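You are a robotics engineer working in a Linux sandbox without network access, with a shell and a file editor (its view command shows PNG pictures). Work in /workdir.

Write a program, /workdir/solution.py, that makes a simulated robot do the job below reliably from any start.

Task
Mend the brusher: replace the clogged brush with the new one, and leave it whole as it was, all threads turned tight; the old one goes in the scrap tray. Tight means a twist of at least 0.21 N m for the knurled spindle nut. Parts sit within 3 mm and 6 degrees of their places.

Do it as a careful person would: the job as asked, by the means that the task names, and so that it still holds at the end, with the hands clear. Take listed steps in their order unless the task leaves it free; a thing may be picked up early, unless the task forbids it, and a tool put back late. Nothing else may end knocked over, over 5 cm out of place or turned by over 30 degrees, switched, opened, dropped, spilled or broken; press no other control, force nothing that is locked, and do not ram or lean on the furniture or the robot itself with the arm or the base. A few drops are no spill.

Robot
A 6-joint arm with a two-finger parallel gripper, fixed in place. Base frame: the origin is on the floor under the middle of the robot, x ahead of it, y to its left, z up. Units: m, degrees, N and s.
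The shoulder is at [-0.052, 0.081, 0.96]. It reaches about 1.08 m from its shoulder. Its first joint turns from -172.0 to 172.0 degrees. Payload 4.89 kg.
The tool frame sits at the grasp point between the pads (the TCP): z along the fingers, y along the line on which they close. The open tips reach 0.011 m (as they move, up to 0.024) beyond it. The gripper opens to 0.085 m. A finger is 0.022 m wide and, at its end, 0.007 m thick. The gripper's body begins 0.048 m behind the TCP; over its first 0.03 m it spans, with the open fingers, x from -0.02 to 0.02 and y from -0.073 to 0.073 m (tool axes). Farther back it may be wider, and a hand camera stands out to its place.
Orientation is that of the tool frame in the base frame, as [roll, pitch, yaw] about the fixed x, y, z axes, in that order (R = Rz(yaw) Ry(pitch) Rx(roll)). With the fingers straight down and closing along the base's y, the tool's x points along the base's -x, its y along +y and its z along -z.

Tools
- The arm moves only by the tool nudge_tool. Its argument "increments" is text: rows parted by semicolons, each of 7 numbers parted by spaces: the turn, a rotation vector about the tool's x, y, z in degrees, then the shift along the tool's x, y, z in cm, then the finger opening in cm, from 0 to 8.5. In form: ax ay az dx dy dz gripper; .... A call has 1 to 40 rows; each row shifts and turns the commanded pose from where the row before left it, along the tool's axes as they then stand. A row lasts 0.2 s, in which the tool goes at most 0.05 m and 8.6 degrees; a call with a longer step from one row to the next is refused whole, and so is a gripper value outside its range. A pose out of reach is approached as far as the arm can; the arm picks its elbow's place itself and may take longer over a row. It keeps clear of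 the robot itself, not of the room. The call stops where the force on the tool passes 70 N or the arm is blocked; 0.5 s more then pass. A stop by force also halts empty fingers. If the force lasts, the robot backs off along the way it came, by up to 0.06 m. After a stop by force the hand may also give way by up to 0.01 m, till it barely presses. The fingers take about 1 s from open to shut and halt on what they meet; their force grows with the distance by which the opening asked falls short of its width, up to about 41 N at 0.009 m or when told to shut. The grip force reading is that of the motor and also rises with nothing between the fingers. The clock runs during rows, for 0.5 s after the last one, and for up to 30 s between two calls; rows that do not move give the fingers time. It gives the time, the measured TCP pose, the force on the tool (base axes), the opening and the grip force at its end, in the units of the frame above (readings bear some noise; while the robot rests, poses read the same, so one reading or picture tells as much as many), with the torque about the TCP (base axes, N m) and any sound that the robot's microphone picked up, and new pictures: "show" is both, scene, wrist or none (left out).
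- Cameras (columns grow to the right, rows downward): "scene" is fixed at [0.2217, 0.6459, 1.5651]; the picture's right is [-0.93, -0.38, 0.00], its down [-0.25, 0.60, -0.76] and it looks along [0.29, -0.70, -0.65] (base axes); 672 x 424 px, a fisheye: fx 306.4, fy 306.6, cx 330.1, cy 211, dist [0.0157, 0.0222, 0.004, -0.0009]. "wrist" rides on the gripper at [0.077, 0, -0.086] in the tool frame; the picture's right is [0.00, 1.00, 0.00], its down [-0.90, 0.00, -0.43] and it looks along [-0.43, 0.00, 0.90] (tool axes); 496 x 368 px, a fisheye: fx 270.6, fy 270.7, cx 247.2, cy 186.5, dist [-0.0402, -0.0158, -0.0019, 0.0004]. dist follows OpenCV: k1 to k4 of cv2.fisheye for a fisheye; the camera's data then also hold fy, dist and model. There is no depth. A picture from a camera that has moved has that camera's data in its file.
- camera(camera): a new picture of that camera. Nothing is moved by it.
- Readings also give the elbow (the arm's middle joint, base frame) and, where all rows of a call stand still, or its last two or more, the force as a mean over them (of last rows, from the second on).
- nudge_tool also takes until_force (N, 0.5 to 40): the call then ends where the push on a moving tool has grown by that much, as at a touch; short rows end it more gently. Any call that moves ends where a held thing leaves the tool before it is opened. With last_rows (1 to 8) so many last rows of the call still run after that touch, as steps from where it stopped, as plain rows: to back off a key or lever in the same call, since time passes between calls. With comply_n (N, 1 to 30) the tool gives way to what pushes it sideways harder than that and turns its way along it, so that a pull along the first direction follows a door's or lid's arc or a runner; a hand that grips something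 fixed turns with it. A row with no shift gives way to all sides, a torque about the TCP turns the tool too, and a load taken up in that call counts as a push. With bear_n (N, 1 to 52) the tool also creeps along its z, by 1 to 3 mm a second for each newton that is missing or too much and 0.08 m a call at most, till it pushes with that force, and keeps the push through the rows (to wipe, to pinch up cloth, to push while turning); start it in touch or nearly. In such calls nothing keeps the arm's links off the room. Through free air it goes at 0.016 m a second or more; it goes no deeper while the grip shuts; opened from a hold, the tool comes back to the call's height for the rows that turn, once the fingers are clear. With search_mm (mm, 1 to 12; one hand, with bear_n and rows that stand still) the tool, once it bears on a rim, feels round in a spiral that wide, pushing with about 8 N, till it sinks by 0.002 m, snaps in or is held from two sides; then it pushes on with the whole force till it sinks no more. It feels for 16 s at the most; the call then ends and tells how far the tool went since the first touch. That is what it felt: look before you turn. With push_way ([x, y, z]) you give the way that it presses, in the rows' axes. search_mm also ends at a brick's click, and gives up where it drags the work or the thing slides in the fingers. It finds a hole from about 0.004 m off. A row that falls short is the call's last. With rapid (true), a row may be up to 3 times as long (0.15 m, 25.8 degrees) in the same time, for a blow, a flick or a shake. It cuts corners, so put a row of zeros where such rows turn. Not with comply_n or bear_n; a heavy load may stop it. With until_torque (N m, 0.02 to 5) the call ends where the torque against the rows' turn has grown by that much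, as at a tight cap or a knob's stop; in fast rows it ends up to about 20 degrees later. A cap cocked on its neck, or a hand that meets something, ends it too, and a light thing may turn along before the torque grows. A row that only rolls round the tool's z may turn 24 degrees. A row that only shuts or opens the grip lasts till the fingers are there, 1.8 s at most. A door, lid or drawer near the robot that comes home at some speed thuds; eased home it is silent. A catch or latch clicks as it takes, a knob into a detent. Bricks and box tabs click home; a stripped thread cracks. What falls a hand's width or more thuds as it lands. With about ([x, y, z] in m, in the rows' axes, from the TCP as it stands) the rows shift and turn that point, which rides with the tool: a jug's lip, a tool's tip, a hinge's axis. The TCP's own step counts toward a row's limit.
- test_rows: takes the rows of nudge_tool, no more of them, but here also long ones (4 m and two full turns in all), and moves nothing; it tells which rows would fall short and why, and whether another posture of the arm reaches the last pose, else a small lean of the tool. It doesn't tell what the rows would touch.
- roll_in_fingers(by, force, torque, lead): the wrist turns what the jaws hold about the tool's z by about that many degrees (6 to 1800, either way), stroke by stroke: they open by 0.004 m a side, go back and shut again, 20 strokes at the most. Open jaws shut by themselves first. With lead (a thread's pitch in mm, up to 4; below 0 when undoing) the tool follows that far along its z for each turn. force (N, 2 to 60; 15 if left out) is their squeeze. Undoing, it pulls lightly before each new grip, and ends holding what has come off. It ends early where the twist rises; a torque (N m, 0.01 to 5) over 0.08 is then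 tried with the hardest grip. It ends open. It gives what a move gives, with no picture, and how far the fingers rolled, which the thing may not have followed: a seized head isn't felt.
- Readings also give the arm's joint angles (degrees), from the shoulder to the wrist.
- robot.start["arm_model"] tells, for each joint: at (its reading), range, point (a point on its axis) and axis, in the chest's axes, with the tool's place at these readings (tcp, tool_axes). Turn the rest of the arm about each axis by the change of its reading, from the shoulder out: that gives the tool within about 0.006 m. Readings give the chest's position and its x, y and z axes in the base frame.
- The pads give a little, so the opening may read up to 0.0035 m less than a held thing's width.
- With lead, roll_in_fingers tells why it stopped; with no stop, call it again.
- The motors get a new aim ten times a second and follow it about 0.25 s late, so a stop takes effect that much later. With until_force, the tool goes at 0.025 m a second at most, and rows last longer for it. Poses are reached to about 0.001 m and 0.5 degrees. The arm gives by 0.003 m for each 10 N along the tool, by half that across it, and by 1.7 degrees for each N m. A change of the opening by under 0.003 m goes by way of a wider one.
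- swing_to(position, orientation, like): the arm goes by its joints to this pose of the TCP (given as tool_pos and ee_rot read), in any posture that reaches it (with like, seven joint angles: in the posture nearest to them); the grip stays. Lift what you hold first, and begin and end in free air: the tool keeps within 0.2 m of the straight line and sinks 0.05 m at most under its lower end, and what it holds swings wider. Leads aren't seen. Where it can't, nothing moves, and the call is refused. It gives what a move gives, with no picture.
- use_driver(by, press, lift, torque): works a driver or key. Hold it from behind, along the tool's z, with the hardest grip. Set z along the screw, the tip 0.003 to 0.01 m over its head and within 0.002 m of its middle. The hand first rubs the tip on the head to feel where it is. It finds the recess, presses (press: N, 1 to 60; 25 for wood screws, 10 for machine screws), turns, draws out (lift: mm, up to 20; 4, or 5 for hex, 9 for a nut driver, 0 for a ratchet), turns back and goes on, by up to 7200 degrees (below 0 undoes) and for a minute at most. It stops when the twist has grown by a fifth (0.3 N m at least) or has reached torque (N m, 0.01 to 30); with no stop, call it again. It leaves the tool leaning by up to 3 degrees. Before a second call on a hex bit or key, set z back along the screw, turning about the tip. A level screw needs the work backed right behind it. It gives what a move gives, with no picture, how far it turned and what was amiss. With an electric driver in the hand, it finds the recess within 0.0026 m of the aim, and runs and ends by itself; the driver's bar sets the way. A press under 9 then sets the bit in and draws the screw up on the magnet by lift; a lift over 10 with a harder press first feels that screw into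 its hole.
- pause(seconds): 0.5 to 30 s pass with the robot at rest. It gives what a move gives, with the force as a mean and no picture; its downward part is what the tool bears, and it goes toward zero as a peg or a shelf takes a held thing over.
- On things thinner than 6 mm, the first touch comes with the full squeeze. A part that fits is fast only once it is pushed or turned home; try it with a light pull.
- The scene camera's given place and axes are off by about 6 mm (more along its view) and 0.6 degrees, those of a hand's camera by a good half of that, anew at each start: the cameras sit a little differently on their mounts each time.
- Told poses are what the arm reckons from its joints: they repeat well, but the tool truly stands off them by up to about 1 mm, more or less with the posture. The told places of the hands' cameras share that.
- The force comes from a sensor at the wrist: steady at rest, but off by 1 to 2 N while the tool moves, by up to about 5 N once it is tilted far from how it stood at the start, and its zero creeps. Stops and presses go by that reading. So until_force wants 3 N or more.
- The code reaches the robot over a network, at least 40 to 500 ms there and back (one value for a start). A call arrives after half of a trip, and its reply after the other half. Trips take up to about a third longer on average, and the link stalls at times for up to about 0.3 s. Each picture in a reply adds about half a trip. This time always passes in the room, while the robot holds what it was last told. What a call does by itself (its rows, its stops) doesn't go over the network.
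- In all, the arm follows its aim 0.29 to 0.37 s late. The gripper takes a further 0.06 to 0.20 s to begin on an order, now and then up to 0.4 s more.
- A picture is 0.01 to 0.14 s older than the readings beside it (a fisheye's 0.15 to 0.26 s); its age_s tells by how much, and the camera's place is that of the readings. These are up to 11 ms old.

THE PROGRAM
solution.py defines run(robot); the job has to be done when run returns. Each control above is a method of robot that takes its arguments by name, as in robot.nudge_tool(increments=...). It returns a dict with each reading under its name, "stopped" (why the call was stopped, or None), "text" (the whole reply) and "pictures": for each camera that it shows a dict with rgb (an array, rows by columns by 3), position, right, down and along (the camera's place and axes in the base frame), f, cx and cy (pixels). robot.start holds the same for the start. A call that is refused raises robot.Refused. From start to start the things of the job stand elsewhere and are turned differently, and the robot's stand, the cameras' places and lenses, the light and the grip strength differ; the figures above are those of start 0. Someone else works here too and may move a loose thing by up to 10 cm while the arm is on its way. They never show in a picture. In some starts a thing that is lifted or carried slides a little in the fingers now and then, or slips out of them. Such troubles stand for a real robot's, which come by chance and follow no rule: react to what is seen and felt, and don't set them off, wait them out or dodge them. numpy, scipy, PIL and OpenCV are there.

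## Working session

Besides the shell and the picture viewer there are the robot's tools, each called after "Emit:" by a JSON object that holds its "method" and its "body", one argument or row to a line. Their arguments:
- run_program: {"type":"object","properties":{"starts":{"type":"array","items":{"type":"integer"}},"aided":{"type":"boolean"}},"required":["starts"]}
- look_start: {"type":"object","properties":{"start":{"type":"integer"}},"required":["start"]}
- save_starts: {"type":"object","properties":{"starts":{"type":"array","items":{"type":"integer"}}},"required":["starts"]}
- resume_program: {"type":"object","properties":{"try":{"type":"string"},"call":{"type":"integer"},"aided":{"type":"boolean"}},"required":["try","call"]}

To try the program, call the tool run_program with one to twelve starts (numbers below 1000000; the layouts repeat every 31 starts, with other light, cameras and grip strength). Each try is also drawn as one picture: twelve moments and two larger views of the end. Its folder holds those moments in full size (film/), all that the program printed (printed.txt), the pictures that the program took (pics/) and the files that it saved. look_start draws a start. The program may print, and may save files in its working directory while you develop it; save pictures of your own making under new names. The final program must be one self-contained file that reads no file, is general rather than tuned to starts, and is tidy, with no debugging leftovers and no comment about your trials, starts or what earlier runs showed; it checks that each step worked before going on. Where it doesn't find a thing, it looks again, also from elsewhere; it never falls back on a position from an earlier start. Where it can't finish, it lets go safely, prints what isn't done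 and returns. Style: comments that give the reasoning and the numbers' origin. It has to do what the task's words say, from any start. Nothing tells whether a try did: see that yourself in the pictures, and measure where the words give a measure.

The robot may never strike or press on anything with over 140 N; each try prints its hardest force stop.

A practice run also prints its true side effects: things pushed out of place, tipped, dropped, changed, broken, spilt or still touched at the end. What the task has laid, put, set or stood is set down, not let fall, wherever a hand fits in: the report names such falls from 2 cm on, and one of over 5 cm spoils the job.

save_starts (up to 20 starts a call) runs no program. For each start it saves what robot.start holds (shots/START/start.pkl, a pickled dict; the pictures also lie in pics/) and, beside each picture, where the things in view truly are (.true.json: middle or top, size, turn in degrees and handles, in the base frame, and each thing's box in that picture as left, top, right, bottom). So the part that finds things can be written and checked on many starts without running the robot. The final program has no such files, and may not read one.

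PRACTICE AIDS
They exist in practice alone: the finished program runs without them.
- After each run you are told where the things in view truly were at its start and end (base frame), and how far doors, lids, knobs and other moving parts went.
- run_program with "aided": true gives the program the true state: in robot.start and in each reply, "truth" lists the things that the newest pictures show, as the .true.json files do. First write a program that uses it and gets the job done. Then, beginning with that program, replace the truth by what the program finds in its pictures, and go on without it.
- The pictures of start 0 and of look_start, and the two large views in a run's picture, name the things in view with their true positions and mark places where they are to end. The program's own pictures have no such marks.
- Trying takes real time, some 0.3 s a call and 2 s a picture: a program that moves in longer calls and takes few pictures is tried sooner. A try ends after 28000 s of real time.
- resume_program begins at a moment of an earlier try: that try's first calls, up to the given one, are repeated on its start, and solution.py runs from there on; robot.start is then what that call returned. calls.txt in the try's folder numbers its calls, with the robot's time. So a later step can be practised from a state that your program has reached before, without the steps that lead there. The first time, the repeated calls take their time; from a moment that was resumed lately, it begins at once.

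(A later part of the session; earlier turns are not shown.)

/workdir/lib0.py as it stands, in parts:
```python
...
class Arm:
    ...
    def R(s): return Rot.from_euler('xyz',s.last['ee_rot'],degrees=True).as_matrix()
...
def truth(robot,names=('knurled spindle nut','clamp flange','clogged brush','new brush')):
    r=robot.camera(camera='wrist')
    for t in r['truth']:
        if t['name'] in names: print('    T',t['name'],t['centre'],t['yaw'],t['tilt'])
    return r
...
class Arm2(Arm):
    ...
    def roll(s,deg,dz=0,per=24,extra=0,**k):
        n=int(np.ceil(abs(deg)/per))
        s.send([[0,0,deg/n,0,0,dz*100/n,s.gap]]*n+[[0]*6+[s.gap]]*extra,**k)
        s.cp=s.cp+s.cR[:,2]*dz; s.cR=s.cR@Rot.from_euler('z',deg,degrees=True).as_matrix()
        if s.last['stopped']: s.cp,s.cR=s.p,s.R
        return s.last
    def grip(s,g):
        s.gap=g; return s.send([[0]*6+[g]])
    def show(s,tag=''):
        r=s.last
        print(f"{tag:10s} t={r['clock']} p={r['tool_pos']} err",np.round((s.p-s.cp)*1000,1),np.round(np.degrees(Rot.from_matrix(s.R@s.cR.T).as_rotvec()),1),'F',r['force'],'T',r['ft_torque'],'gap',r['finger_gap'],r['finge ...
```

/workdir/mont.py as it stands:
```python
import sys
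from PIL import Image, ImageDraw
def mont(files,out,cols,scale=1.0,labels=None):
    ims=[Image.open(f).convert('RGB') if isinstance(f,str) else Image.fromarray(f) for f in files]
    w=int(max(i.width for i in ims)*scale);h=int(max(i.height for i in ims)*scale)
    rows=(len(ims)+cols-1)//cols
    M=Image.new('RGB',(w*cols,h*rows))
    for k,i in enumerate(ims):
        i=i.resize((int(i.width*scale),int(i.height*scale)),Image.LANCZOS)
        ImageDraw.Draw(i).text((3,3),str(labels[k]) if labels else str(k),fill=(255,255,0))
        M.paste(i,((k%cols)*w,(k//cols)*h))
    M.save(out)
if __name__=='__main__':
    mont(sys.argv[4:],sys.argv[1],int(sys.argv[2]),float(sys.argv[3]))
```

View /workdir/tmp/a.png

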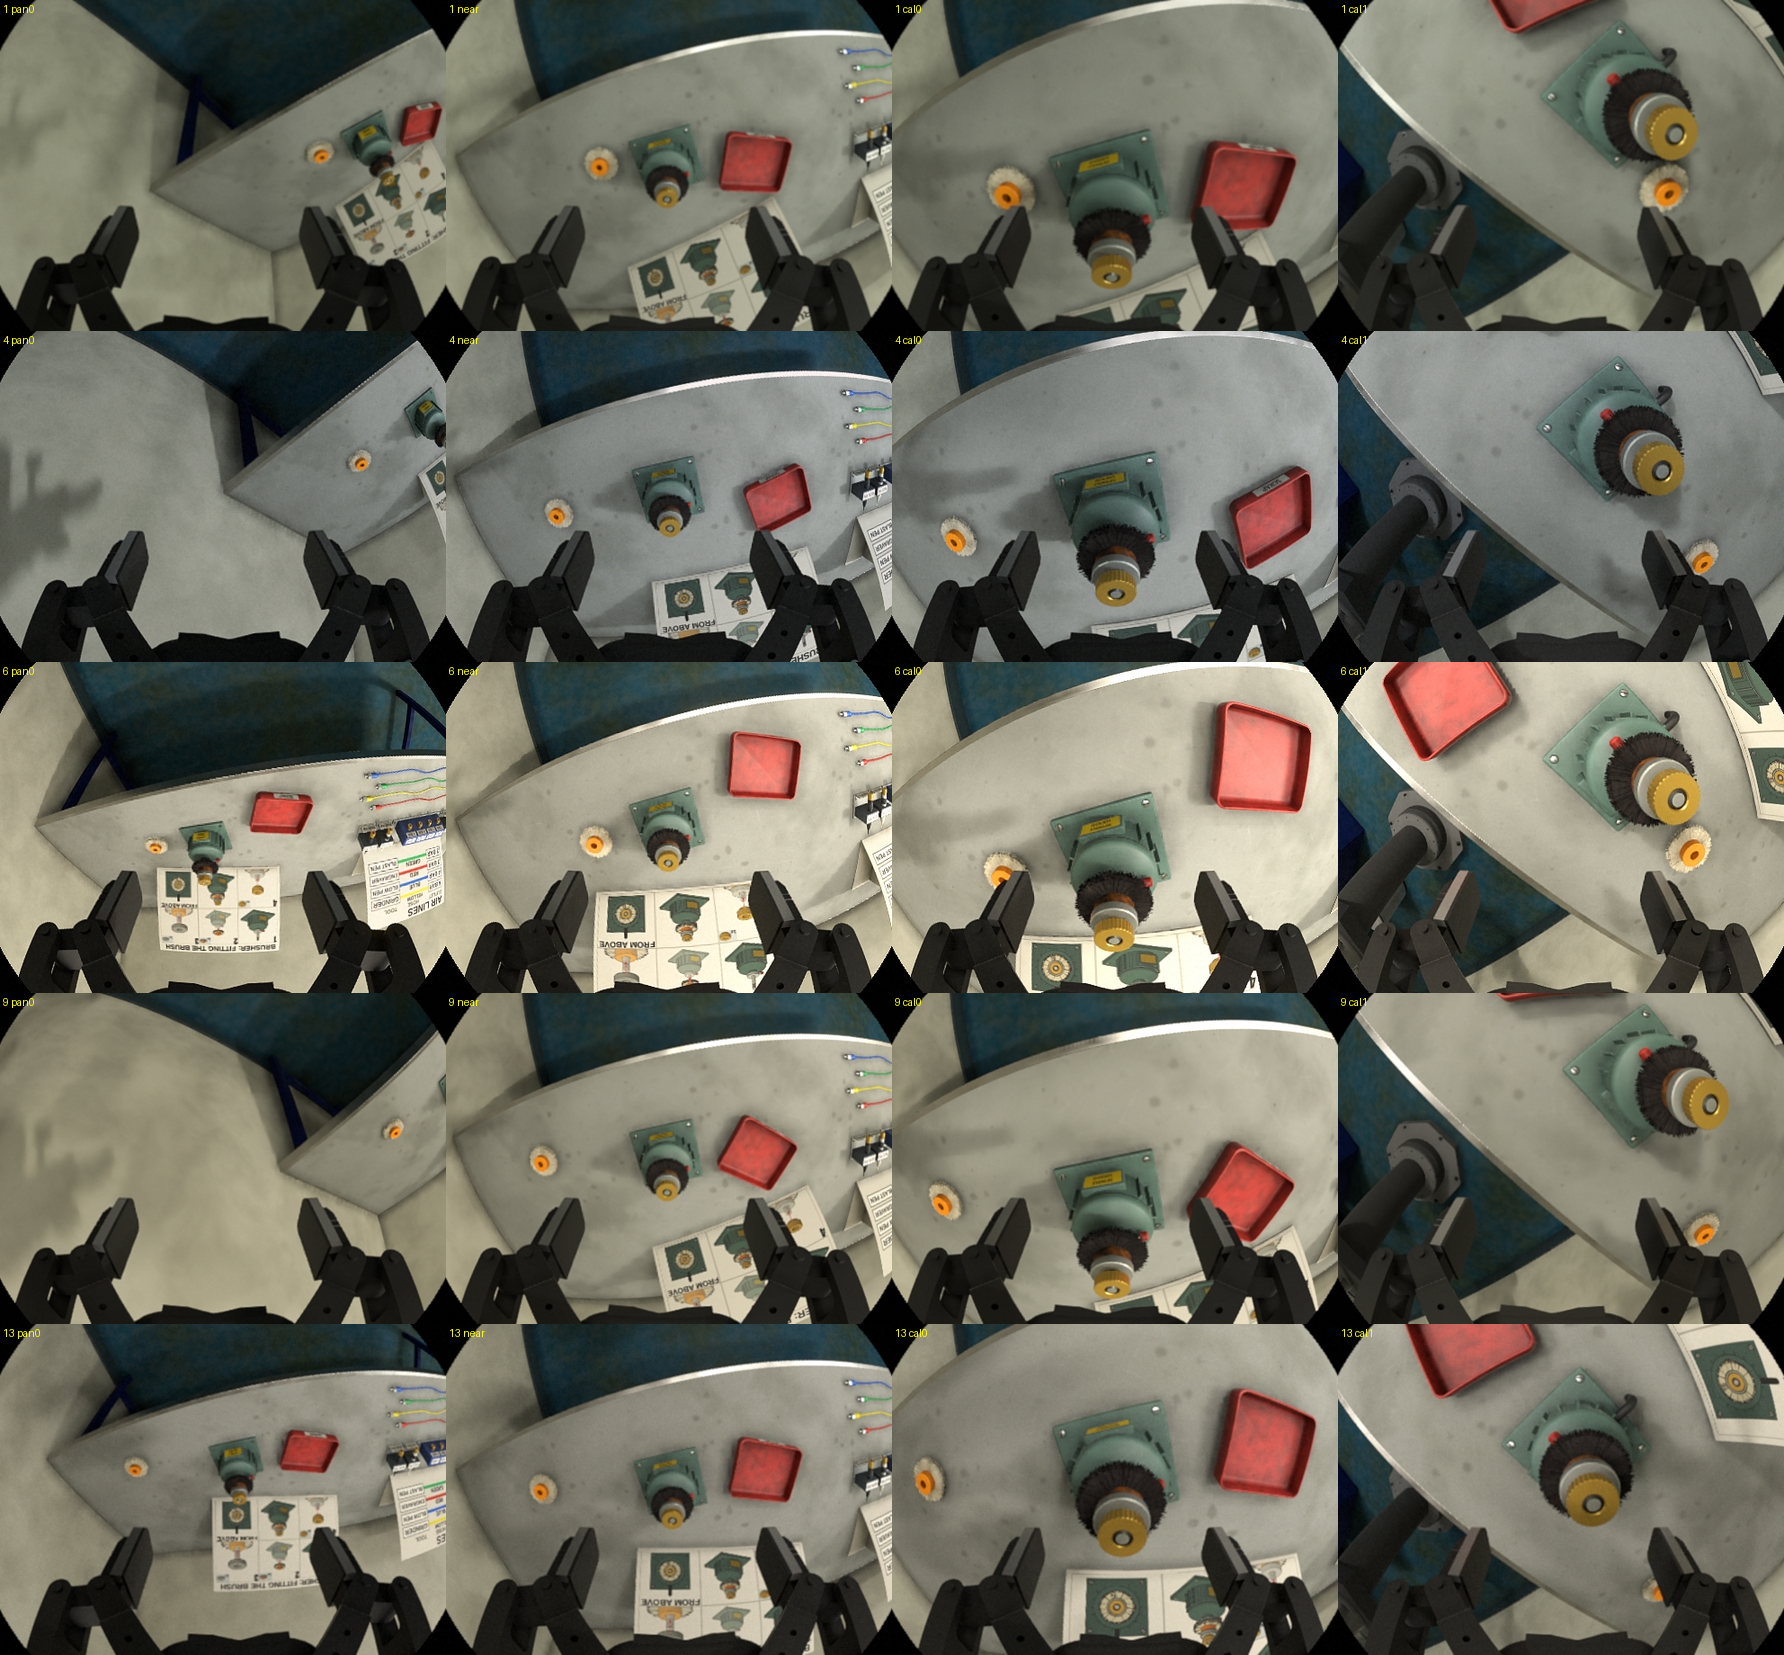

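```bash
cd /workdir; cat > vis0.py <<'E'
import numpy as np, cv2, pickle, json, glob
from PIL import Image
class View:
    def __init__(s,pic):
        s.rgb=pic['rgb'].astype(np.float32); s.c=np.array(pic['position'],float)
        A=np.array([pic['right'],pic['down'],pic['along']],float)
        u,_,vt=np.linalg.svd(A); s.A=u@vt
        s.f=np.array([pic['f'],pic['fy']]); s.o=np.array([pic['cx'],pic['cy']]); s.k=np.array(pic['dist'])
    def proj(s,P):
        q=(P-s.c)@s.A.T; r=np.hypot(q[...,0],q[...,1])+1e-12; t=np.arctan2(r,q[...,2]); t2=t*t
        td=t*(1+t2*(s.k[0]+t2*(s.k[1]+t2*(s.k[2]+t2*s.k[3]))))
        return q[...,:2]*(td/r)[...,None]*s.f+s.o
    def top(s,c,half,res):
        g=np.arange(-half,half+res/2,res); X,Y=np.meshgrid(c[0]+g,c[1]+g)
        uv=s.proj(np.stack([X,Y,np.full_like(X,c[2])],-1)).astype(np.float32)
        return cv2.remap(s.rgb,uv[...,0],uv[...,1],cv2.INTER_CUBIC)
def load(f):
    d=json.load(open(f[:-4]+'.json')); d['rgb']=np.array(Image.open(f).convert('RGB')); return d
E
python3 - <<'E'
from vis0 import *
from mont import mont
ims=[];lab=[]
for s in (1,4,6,8,13,18):
    log,T=pickle.load(open(f'runs/011_start{s}/data.pkl','rb'))
    for tag,p,_ in log:
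        if tag in('high','cal0','cal2'):
            c=np.array(T['knurled spindle nut']['centre'])+[0,0,.0085]
        elif tag in('newhigh','newlow'):
            c=np.array(T['new brush']['centre'])+[0,0,.012]
        else: continue
        ims.append(np.clip(View(p).top(c,.03,.0002),0,255).astype(np.uint8));lab.append(f'{s} {tag}')
mont(ims,'tmp/a.png',5,1,lab)
E
```

```text
(no output)
```

View /workdir/tmp/a.png

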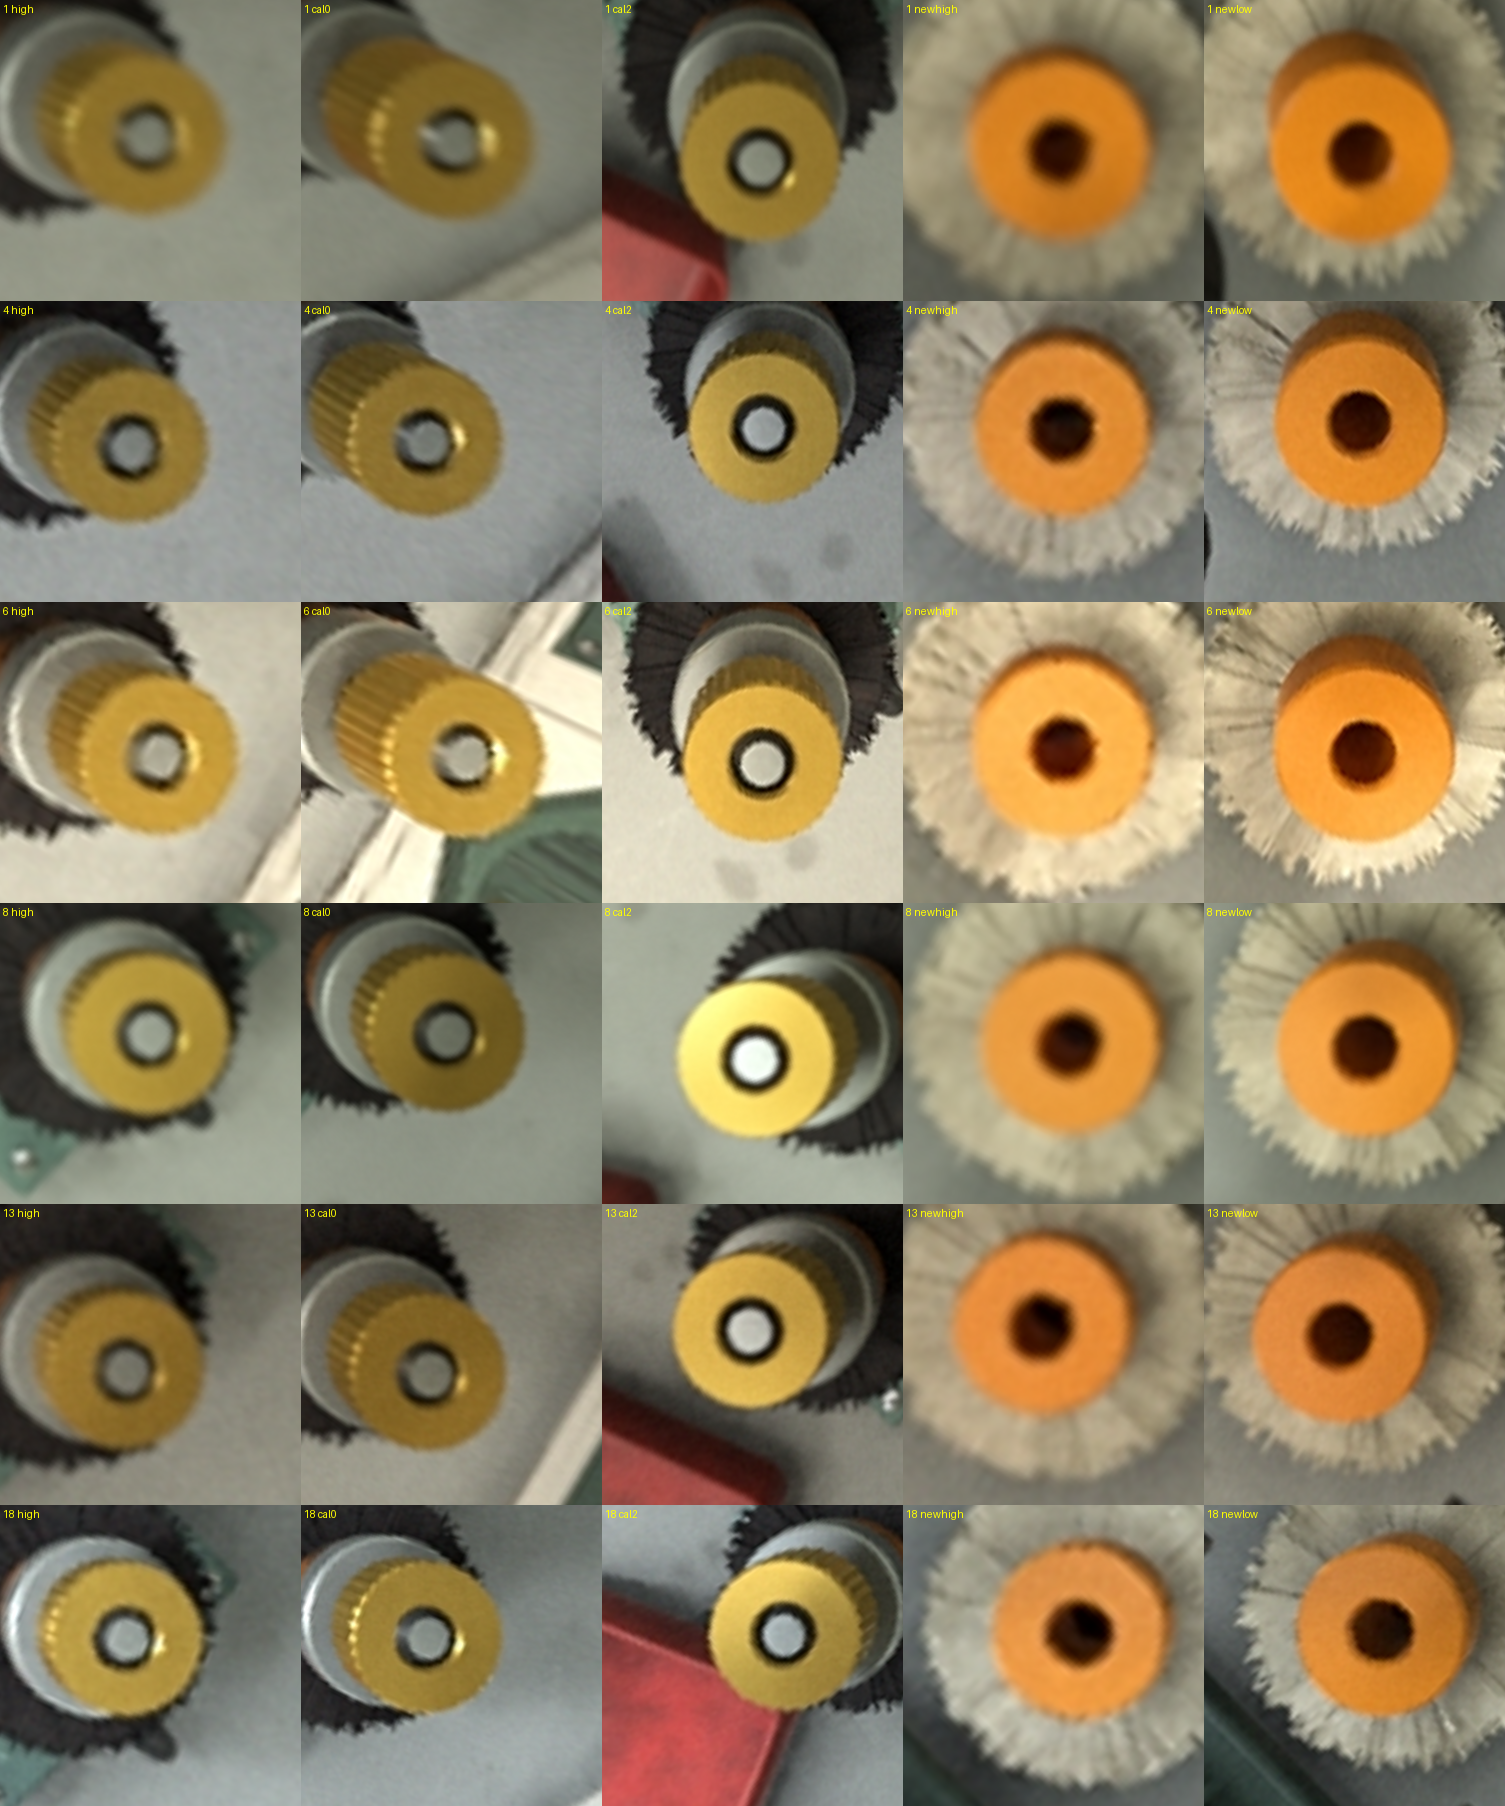

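```bash
cd /workdir; python3 - <<'E'
from vis0 import *
from mont import mont
from scipy.spatial.transform import Rotation as Rot
ims=[]
for s in (1,4,7,8):
    d=pickle.load(open(f'shots/{s}/start.pkl','rb'))
    v=View(d['pictures']['scene']); R=Rot.from_euler('xyz',d['ee_rot'],degrees=True).as_matrix(); p=np.array(d['tool_pos'])
    ax=0 if s in(1,4) else 1
    g=np.arange(-.15,.15,.0006); h=np.arange(-.27,.03,.0006); X,Zz=np.meshgrid(g,h)
    P=p+X[...,None]*R[:,ax]+Zz[...,None]*R[:,2]
    uv=v.proj(P).astype(np.float32); im=cv2.remap(v.rgb,uv[...,0],uv[...,1],cv2.INTER_CUBIC)
    im=np.clip(255*(np.clip(im,0,255)/255)**.5,0,255).astype(np.uint8)
    for x in np.arange(-.15,.151,.05):
        c=int((x+.15)/.0006); im[::6,min(c,499)]=(255,0,0)
    for z in np.arange(-.25,.01,.05):
        im[int((z+.27)/.0006),::6]=(255,0,0)
    ims.append(im)
mont(ims,'tmp/a.png',4,1)
def white(rgb):
    px=rgb[::4,::4].reshape(-1,3); l=px.mean(1); sat=(px.max(1)-px.min(1))/(px.max(1)+1)
    m=(sat<.3)&(l>np.percentile(l,55))
    return np.median(px[m],0)
def ring(c,r,n=24):
    a=np.arange(n)*2*np.pi/n; return c+np.stack([r*np.cos(a),r*np.sin(a),0*a],-1)
def samp(v,P):
    uv=v.proj(P).astype(np.float32); return cv2.remap(v.rgb,uv[None,:,0],uv[None,:,1],cv2.INTER_LINEAR)[0]
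import collections
S=collections.defaultdict(list)
for f in glob.glob('runs/011_*/data.pkl'):
    log,T=pickle.load(open(f,'rb'))
    B=np.array(T['knurled spindle nut']['centre'])*[1,1,0]; N=np.array(T['new brush']['centre'])*[1,1,0]; t=np.array(T['scrap tray'].get('top') or T['scrap tray']['centre'])
    for tag,p,_ in log:
        if tag not in('near','high','cal2','high2'): continue
        v=View(p); w=white(v.rgb); S['white'].append(w/w.mean()); S['wl'].append(w)
        for n,P in dict(nut=ring(B+[0,0,.883],.011),brist=ring(B+[0,0,.844],.029),plate=ring(B+[0,0,.748],.055),hub=ring(N+[0,0,.764],.012),wb=ring(N+[0,0,.752],.028),tray=ring(t,.03),bench=ring(B+[0,0,.74],.11)).items():
            if tag not in('near','high') and n in('hub','wb','tray'): continue
            if n in('brist','plate','bench'): P=P[np.argsort(np.linalg.norm(P-v.c,axis=1))[:10]]
            S[n].append(np.median(samp(v,P),0)/w)
np.set_printoptions(precision=2,suppress=True)
for n,a in S.items():
    a=np.array(a); c=a/a.sum(1,keepdims=True)
    print(n,'chroma',np.percentile(c,2,0),np.median(c,0),np.percentile(c,98,0),'lum',np.percentile(a.mean(1),[2,50,98]))
E
```

```text
white chroma [0.32 0.34 0.29] [0.35 0.34 0.31] [0.37 0.35 0.34] lum [1. 1. 1.]
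wl chroma [0.32 0.34 0.29] [0.35 0.34 0.31] [0.37 0.35 0.34] lum [107.68 156.17 194.31]
nut chroma [0.39 0.35 0.16] [0.45 0.37 0.18] [0.47 0.38 0.25] lum [0.58 0.76 1.19]
brist chroma [0.33 0.31 0.31] [0.35 0.32 0.32] [0.37 0.35 0.34] lum [0.12 0.19 0.24]
plate chroma [0.29 0.35 0.31] [0.3  0.36 0.34] [0.32 0.38 0.36] lum [0.32 0.51 0.62]
hub chroma [0.47 0.34 0.06] [0.55 0.35 0.09] [0.59 0.37 0.18] lum [0.76 0.84 0.9 ]
wb chroma [0.36 0.32 0.3 ] [0.36 0.33 0.3 ] [0.38 0.34 0.31] lum [0.88 1.03 1.09]
tray chroma [0.46 0.23 0.23] [0.51 0.25 0.25] [0.55 0.27 0.27] lum [0.7  0.77 0.88]
bench chroma [0.33 0.32 0.32] [0.33 0.33 0.33] [0.36 0.34 0.34] lum [0.72 0.92 0.98]
```

View /workdir/tmp/a.png

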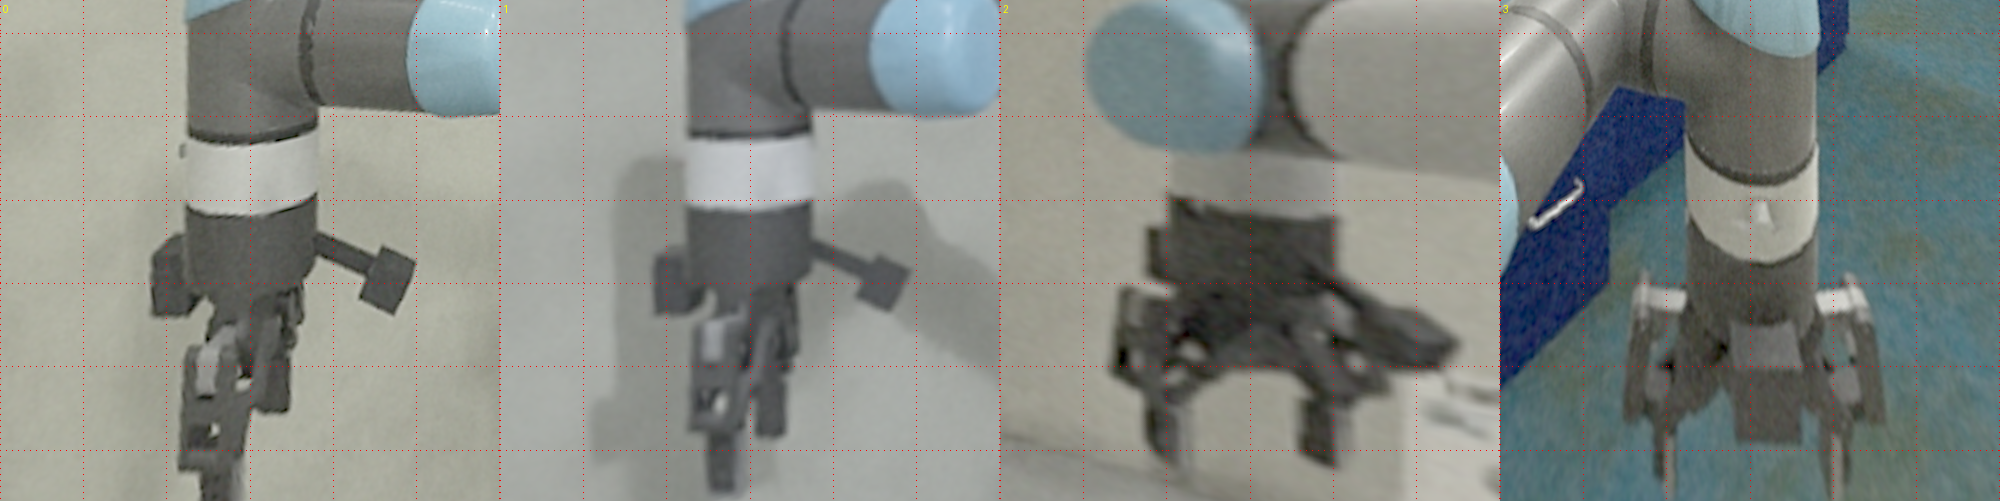

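```bash
cd /workdir; cat lib0.py > solution.py; cat >> solution.py <<'E'
def run(robot):
    robot.start=robot.pause(seconds=0.5)
    a=Arm2(robot); a.gap=2.0
    N=['knurled spindle nut']
    a.roll(200,1.75e-3*200/360); a.show()
    a.grip(4.2); a.roll(-200); a.grip(1.8); a.show()
    a.roll(238,1.75e-3*160/360,per=6,until_torque=0.12); a.show('seat'); print(a.last['text']); truth(robot,N)
    for tq in (0.2,0.3,0.35,0.4,0.5,0.6,0.8,1.0):
        a.grip(4.2); a.grip(1.8); a.show('regrip')
        a.roll(58,per=1.5,until_torque=tq); a.show(f'tq {tq}'); 
        for i in range(2):
            a.last=robot.pause(seconds=0.5); a.show('  pause')
        truth(robot,N)
        if a.last['joint angles'][-1]>110: a.grip(4.2); a.roll(-180)
E
```

```text
(no output)
```

Emit:
{"method": "resume_program", "body": {
  "try": "009_start0",
  "call": 198,
  "aided": true
}}

```text
start 0: the program ran to its end; ended at 417 s after 57 calls; force stops 0; side effects: none; picture: runs/012_start0/film.png
truly, at the start (base frame, m): new brush middle [0.773, 0.413, 0.752], turned -49.0 degrees; clamp flange middle [0.67, 0.458, 0.861], turned -45.0 degrees; knurled spindle nut middle [0.67, 0.458, 0.874], turned -45.0 degrees; clogged brush middle [0.67, 0.458, 0.844], turned -45.0 degrees; scrap tray top [0.565, 0.684, 0.744], turned -6.0 degrees; blue plug middle [0.246, 0.671, 0.747], turned -45.0 degrees
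truly, at the end (base frame, m): new brush middle [0.671, 0.458, 0.844], turned -50.0 degrees; clamp flange middle [0.671, 0.458, 0.861], turned -55.0 degrees; knurled spindle nut middle [0.67, 0.458, 0.874], turned -137.0 degrees; clogged brush middle [0.565, 0.683, 0.756], turned -45.0 degrees; scrap tray top [0.565, 0.684, 0.744], turned -6.0 degrees; scrap tray middle [0.565, 0.684, 0.755], turned -6.0 degrees; leaflet middle [0.827, 0.745, 0.873], turned -39.0 degrees
 in row 3: the torque grew by the amount asked; the commanded p 
  pause    t=376.4 p=[0.671, 0.4587, 0.8946] err [0. 0. 0.] [ 0.  -0.   0.5] F [0.7, 0.0, -0.4] T [0.02, 0.04, -0.17] gap 0.0321 40.5 j6 25.1  
  pause    t=377.7 p=[0.671, 0.4587, 0.8946] err [0. 0. 0.] [ 0.  -0.   0.6] F [1.0, 0.0, -0.6] T [0.07, -0.11, -0.07] gap 0.0321 41.3 j6 24.9  
    T knurled spindle nut [0.67, 0.458, 0.874] -128.0 0
regrip     t=381.5 p=[0.671, 0.4587, 0.8947] err [0.  0.  0.1] [ 0.  -0.   0.7] F [0.9, -0.1, -0.5] T [-0.02, 0.04, -0.01] gap 0.0321 41.6 j6 24.9  
tq 0.6     t=387.0 p=[0.6711, 0.4584, 0.8947] err [0. 0. 0.] [0. 0. 0.] F [-2.9, -0.9, 1.1] T [0.15, -0.18, -0.23] gap 0.0305 40.6 j6 50.3 stopped in row 19: the torque grew by the amount asked; the commanded  
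  pause    t=388.2 p=[0.6711, 0.4584, 0.8947] err [0. 0. 0.] [-0.  -0.1  0.3] F [-0.8, 0.0, 0.2] T [0.18, -0.38, 0.0] gap 0.0305 40.7 j6 50.0  
  pause    t=389.4 p=[0.6711, 0.4584, 0.8947] err [0. 0. 0.] [-0.  -0.1  0.4] F [0.8, 0.7, -0.3] T [-0.29, 0.08, -0.01] gap 0.0305 40.9 j6 49.9  
    T knurled spindle nut [0.67, 0.458, 0.874] -130.0 0
regrip     t=392.8 p=[0.671, 0.4584, 0.8949] err [-0.1  0.   0.2] [-0.  -0.1  0.4] F [-0.3, 0.7, -0.4] T [-0.37, 0.1, -0.02] gap 0.0305 41.2 j6 49.9  
tq 0.8     t=395.3 p=[0.6709, 0.4584, 0.8949] err [0. 0. 0.] [0. 0. 0.] F [-0.8, 0.3, 0.6] T [-0.04, -0.08, -0.18] gap 0.0308 40.5 j6 55.0 stopped in row 5: the torque grew by the amount asked; the commanded p 
  pause    t=396.5 p=[0.6708, 0.4584, 0.8949] err [-0.1  0.   0. ] [ 0.  -0.   0.4] F [0.8, 0.9, -0.5] T [-0.24, 0.07, 0.08] gap 0.0308 41.0 j6 54.6  
  pause    t=397.7 p=[0.6708, 0.4584, 0.8949] err [-0.1  0.   0. ] [ 0.  -0.   0.6] F [-0.3, 0.1, -0.7] T [-0.33, 0.15, 0.07] gap 0.0305 40.8 j6 54.5  
    T knurled spindle nut [0.67, 0.458, 0.874] -134.0 0
regrip     t=400.9 p=[0.6708, 0.4584, 0.8949] err [-0.1  0.   0. ] [ 0.  -0.   0.2] F [-2.1, -1.1, 1.0] T [-0.16, 0.1, 0.03] gap 0.0308 40.5 j6 54.8  
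tq 1.0     t=410.8 p=[0.6704, 0.4583, 0.8945] err [-0.5 -0.1 -0.4] [-0.   0.2  0.6] F [-0.7, 0.1, 0.2] T [-0.06, 0.05, 0.33] gap 0.0321 40.6 j6 112.4  
  pause    t=412.0 p=[0.6704, 0.4582, 0.8945] err [-0.5 -0.2 -0.4] [-0.   0.2  0.3] F [0.4, 0.3, -0.5] T [0.14, -0.29, 0.07] gap 0.0321 40.8 j6 112.7  
  pause    t=413.2 p=[0.6704, 0.4582, 0.8945] err [-0.5 -0.2 -0.4] [-0.   0.2  0.1] F [-2.6, -1.4, 1.3] T [0.02, 0.01, 0.09] gap 0.0321 41.1 j6 112.9  
    T knurled spindle nut [0.67, 0.458, 0.874] -137.0 0
```

```bash
cd /workdir; d=$(ls -d runs/* | tail -1); echo $d; cat $d/printed.txt | sed 's/t=.*err \[[^]]*\]//' | cut -c1-260
```

```text
runs/012_start0
            [-0.   0.1  0.3] F [2.4, 2.7, -0.1] T [-0.07, -0.08, 0.02] gap 0.0305 41.1 j6 49.7  
            [ 0.   0.1 -0. ] F [-0.8, 2.7, -0.2] T [0.03, -0.18, 0.01] gap 0.0321 40.5 j6 -150.0  
seat        [0. 0. 0.] F [-0.1, 1.3, 0.1] T [-0.29, -0.13, -0.12] gap 0.0321 40.8 j6 15.0 stopped in row 30: the torque grew by the amount asked; the commanded  
clock: 340.9
tool_pos: [0.6707, 0.4587, 0.8942]
ee_rot: [180.0, 0.1, -168.2]
force: [-0.1, 1.3, 0.1]
ft_torque: [-0.29, -0.13, -0.12]
finger_gap: 0.0321
finger_force: 40.8
joint angles: [26.8, 42.1, 0.0, 68.7, 111.0, 90.0, 15.0]
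elbow: [0.311, 0.1349, 1.275]
joints allow a turn about the tool's z of: [160.0, -190.0]
chest position: [-0.0002, 0.0001, 0.96]
chest axes: [[1.0, 0.0, 0.0], [0.0, 1.0, 0.0], [0.0, 0.0, 1.0]]
stopped in row 30: the torque grew by the amount asked; the commanded pose is now the measured one
    T knurled spindle nut [0.67, 0.458, 0.874] -117.0 0
regrip      [-0.  -0.   0.3] F [-0.9, -0.4, -0.3] T [0.08, -0.12, 0.0] gap 0.0321 40.7 j6 14.7  
tq 0.2      [0. 0. 0.] F [-1.5, -0.8, 1.0] T [0.28, 0.02, -0.08] gap 0.0321 40.9 j6 19.4 stopped in row 4: the torque grew by the amount asked; the commanded p 
  pause     [-0.  -0.   0.1] F [-0.7, 1.1, -0.4] T [0.15, -0.14, 0.03] gap 0.0321 41.2 j6 19.3  
  pause     [-0.  -0.   0.2] F [0.6, 1.7, -0.4] T [-0.28, -0.13, 0.08] gap 0.0321 41.1 j6 19.2  
    T knurled spindle nut [0.67, 0.458, 0.874] -121.0 0
regrip      [-0.1 -0.   0.2] F [-0.7, 1.4, -0.8] T [0.15, -0.02, -0.04] gap 0.0321 40.4 j6 19.2  
tq 0.3      [0. 0. 0.] F [-0.3, 1.3, 0.4] T [0.06, -0.19, -0.19] gap 0.0321 40.8 j6 24.0 stopped in row 4: the torque grew by the amount asked; the commanded p 
  pause     [-0.  -0.   0.3] F [0.5, 1.7, 0.2] T [-0.34, -0.15, 0.0] gap 0.0321 40.2 j6 23.6  
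  pause     [ 0.  -0.   0.4] F [0.3, 0.6, 0.0] T [-0.42, -0.04, 0.06] gap 0.0321 40.2 j6 23.5  
    T knurled spindle nut [0.67, 0.458, 0.874] -126.0 0
regrip      [-0.  -0.   0.5] F [-0.1, 0.5, 0.4] T [-0.01, -0.19, 0.0] gap 0.0321 41.4 j6 23.5  
tq 0.35     [0. 0. 0.] F [-0.3, 0.4, 0.2] T [-0.02, -0.05, -0.36] gap 0.0321 40.5 j6 24.4 stopped in row 3: the torque grew by the amount asked; the commanded p 
  pause     [-0.  -0.   0.6] F [0.3, 0.0, 0.5] T [-0.36, 0.04, -0.1] gap 0.0321 40.9 j6 23.9  
  pause     [-0.  -0.   0.8] F [-1.0, -1.8, 1.1] T [0.01, 0.03, -0.11] gap 0.0321 40.4 j6 23.7  
    T knurled spindle nut [0.67, 0.458, 0.874] -127.0 0
regrip      [-0.  -0.   0.8] F [-1.6, -0.7, 1.3] T [0.09, -0.07, 0.01] gap 0.0321 40.9 j6 23.6  
tq 0.4      [0. 0. 0.] F [-0.3, 0.1, -0.1] T [-0.02, -0.06, -0.34] gap 0.0316 40.5 j6 24.4 stopped in row 3: the torque grew by the amount asked; the commanded p 
  pause     [-0.   0.   0.4] F [-0.5, 0.0, 0.2] T [0.04, -0.15, -0.16] gap 0.0316 41.2 j6 24.0  
  pause     [-0.  -0.   0.6] F [-0.6, 0.2, 0.1] T [0.33, -0.09, -0.06] gap 0.0316 40.8 j6 23.8  
    T knurled spindle nut [0.67, 0.458, 0.874] -128.0 0
regrip      [ 0.  -0.1  0.7] F [-1.8, -0.6, 1.4] T [-0.02, -0.08, 0.0] gap 0.0316 40.9 j6 23.7  
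tq 0.5      [0. 0. 0.] F [-0.1, 0.2, -0.4] T [-0.01, -0.03, -0.33] gap 0.0321 40.4 j6 25.6 stopped in row 3: the torque grew by the amount asked; the commanded p 
  pause     [ 0.  -0.   0.5] F [0.7, 0.0, -0.4] T [0.02, 0.04, -0.17] gap 0.0321 40.5 j6 25.1  
  pause     [ 0.  -0.   0.6] F [1.0, 0.0, -0.6] T [0.07, -0.11, -0.07] gap 0.0321 41.3 j6 24.9  
    T knurled spindle nut [0.67, 0.458, 0.874] -128.0 0
regrip      [ 0.  -0.   0.7] F [0.9, -0.1, -0.5] T [-0.02, 0.04, -0.01] gap 0.0321 41.6 j6 24.9  
tq 0.6      [0. 0. 0.] F [-2.9, -0.9, 1.1] T [0.15, -0.18, -0.23] gap 0.0305 40.6 j6 50.3 stopped in row 19: the torque grew by the amount asked; the commanded  
  pause     [-0.  -0.1  0.3] F [-0.8, 0.0, 0.2] T [0.18, -0.38, 0.0] gap 0.0305 40.7 j6 50.0  
  pause     [-0.  -0.1  0.4] F [0.8, 0.7, -0.3] T [-0.29, 0.08, -0.01] gap 0.0305 40.9 j6 49.9  
    T knurled spindle nut [0.67, 0.458, 0.874] -130.0 0
regrip      [-0.  -0.1  0.4] F [-0.3, 0.7, -0.4] T [-0.37, 0.1, -0.02] gap 0.0305 41.2 j6 49.9  
tq 0.8      [0. 0. 0.] F [-0.8, 0.3, 0.6] T [-0.04, -0.08, -0.18] gap 0.0308 40.5 j6 55.0 stopped in row 5: the torque grew by the amount asked; the commanded p 
  pause     [ 0.  -0.   0.4] F [0.8, 0.9, -0.5] T [-0.24, 0.07, 0.08] gap 0.0308 41.0 j6 54.6  
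  pause     [ 0.  -0.   0.6] F [-0.3, 0.1, -0.7] T [-0.33, 0.15, 0.07] gap 0.0305 40.8 j6 54.5  
    T knurled spindle nut [0.67, 0.458, 0.874] -134.0 0
regrip      [ 0.  -0.   0.2] F [-2.1, -1.1, 1.0] T [-0.16, 0.1, 0.03] gap 0.0308 40.5 j6 54.8  
tq 1.0      [-0.   0.2  0.6] F [-0.7, 0.1, 0.2] T [-0.06, 0.05, 0.33] gap 0.0321 40.6 j6 112.4  
  pause     [-0.   0.2  0.3] F [0.4, 0.3, -0.5] T [0.14, -0.29, 0.07] gap 0.0321 40.8 j6 112.7  
  pause     [-0.   0.2  0.1] F [-2.6, -1.4, 1.3] T [0.02, 0.01, 0.09] gap 0.0321 41.1 j6 112.9  
    T knurled spindle nut [0.67, 0.458, 0.874] -137.0 0
```

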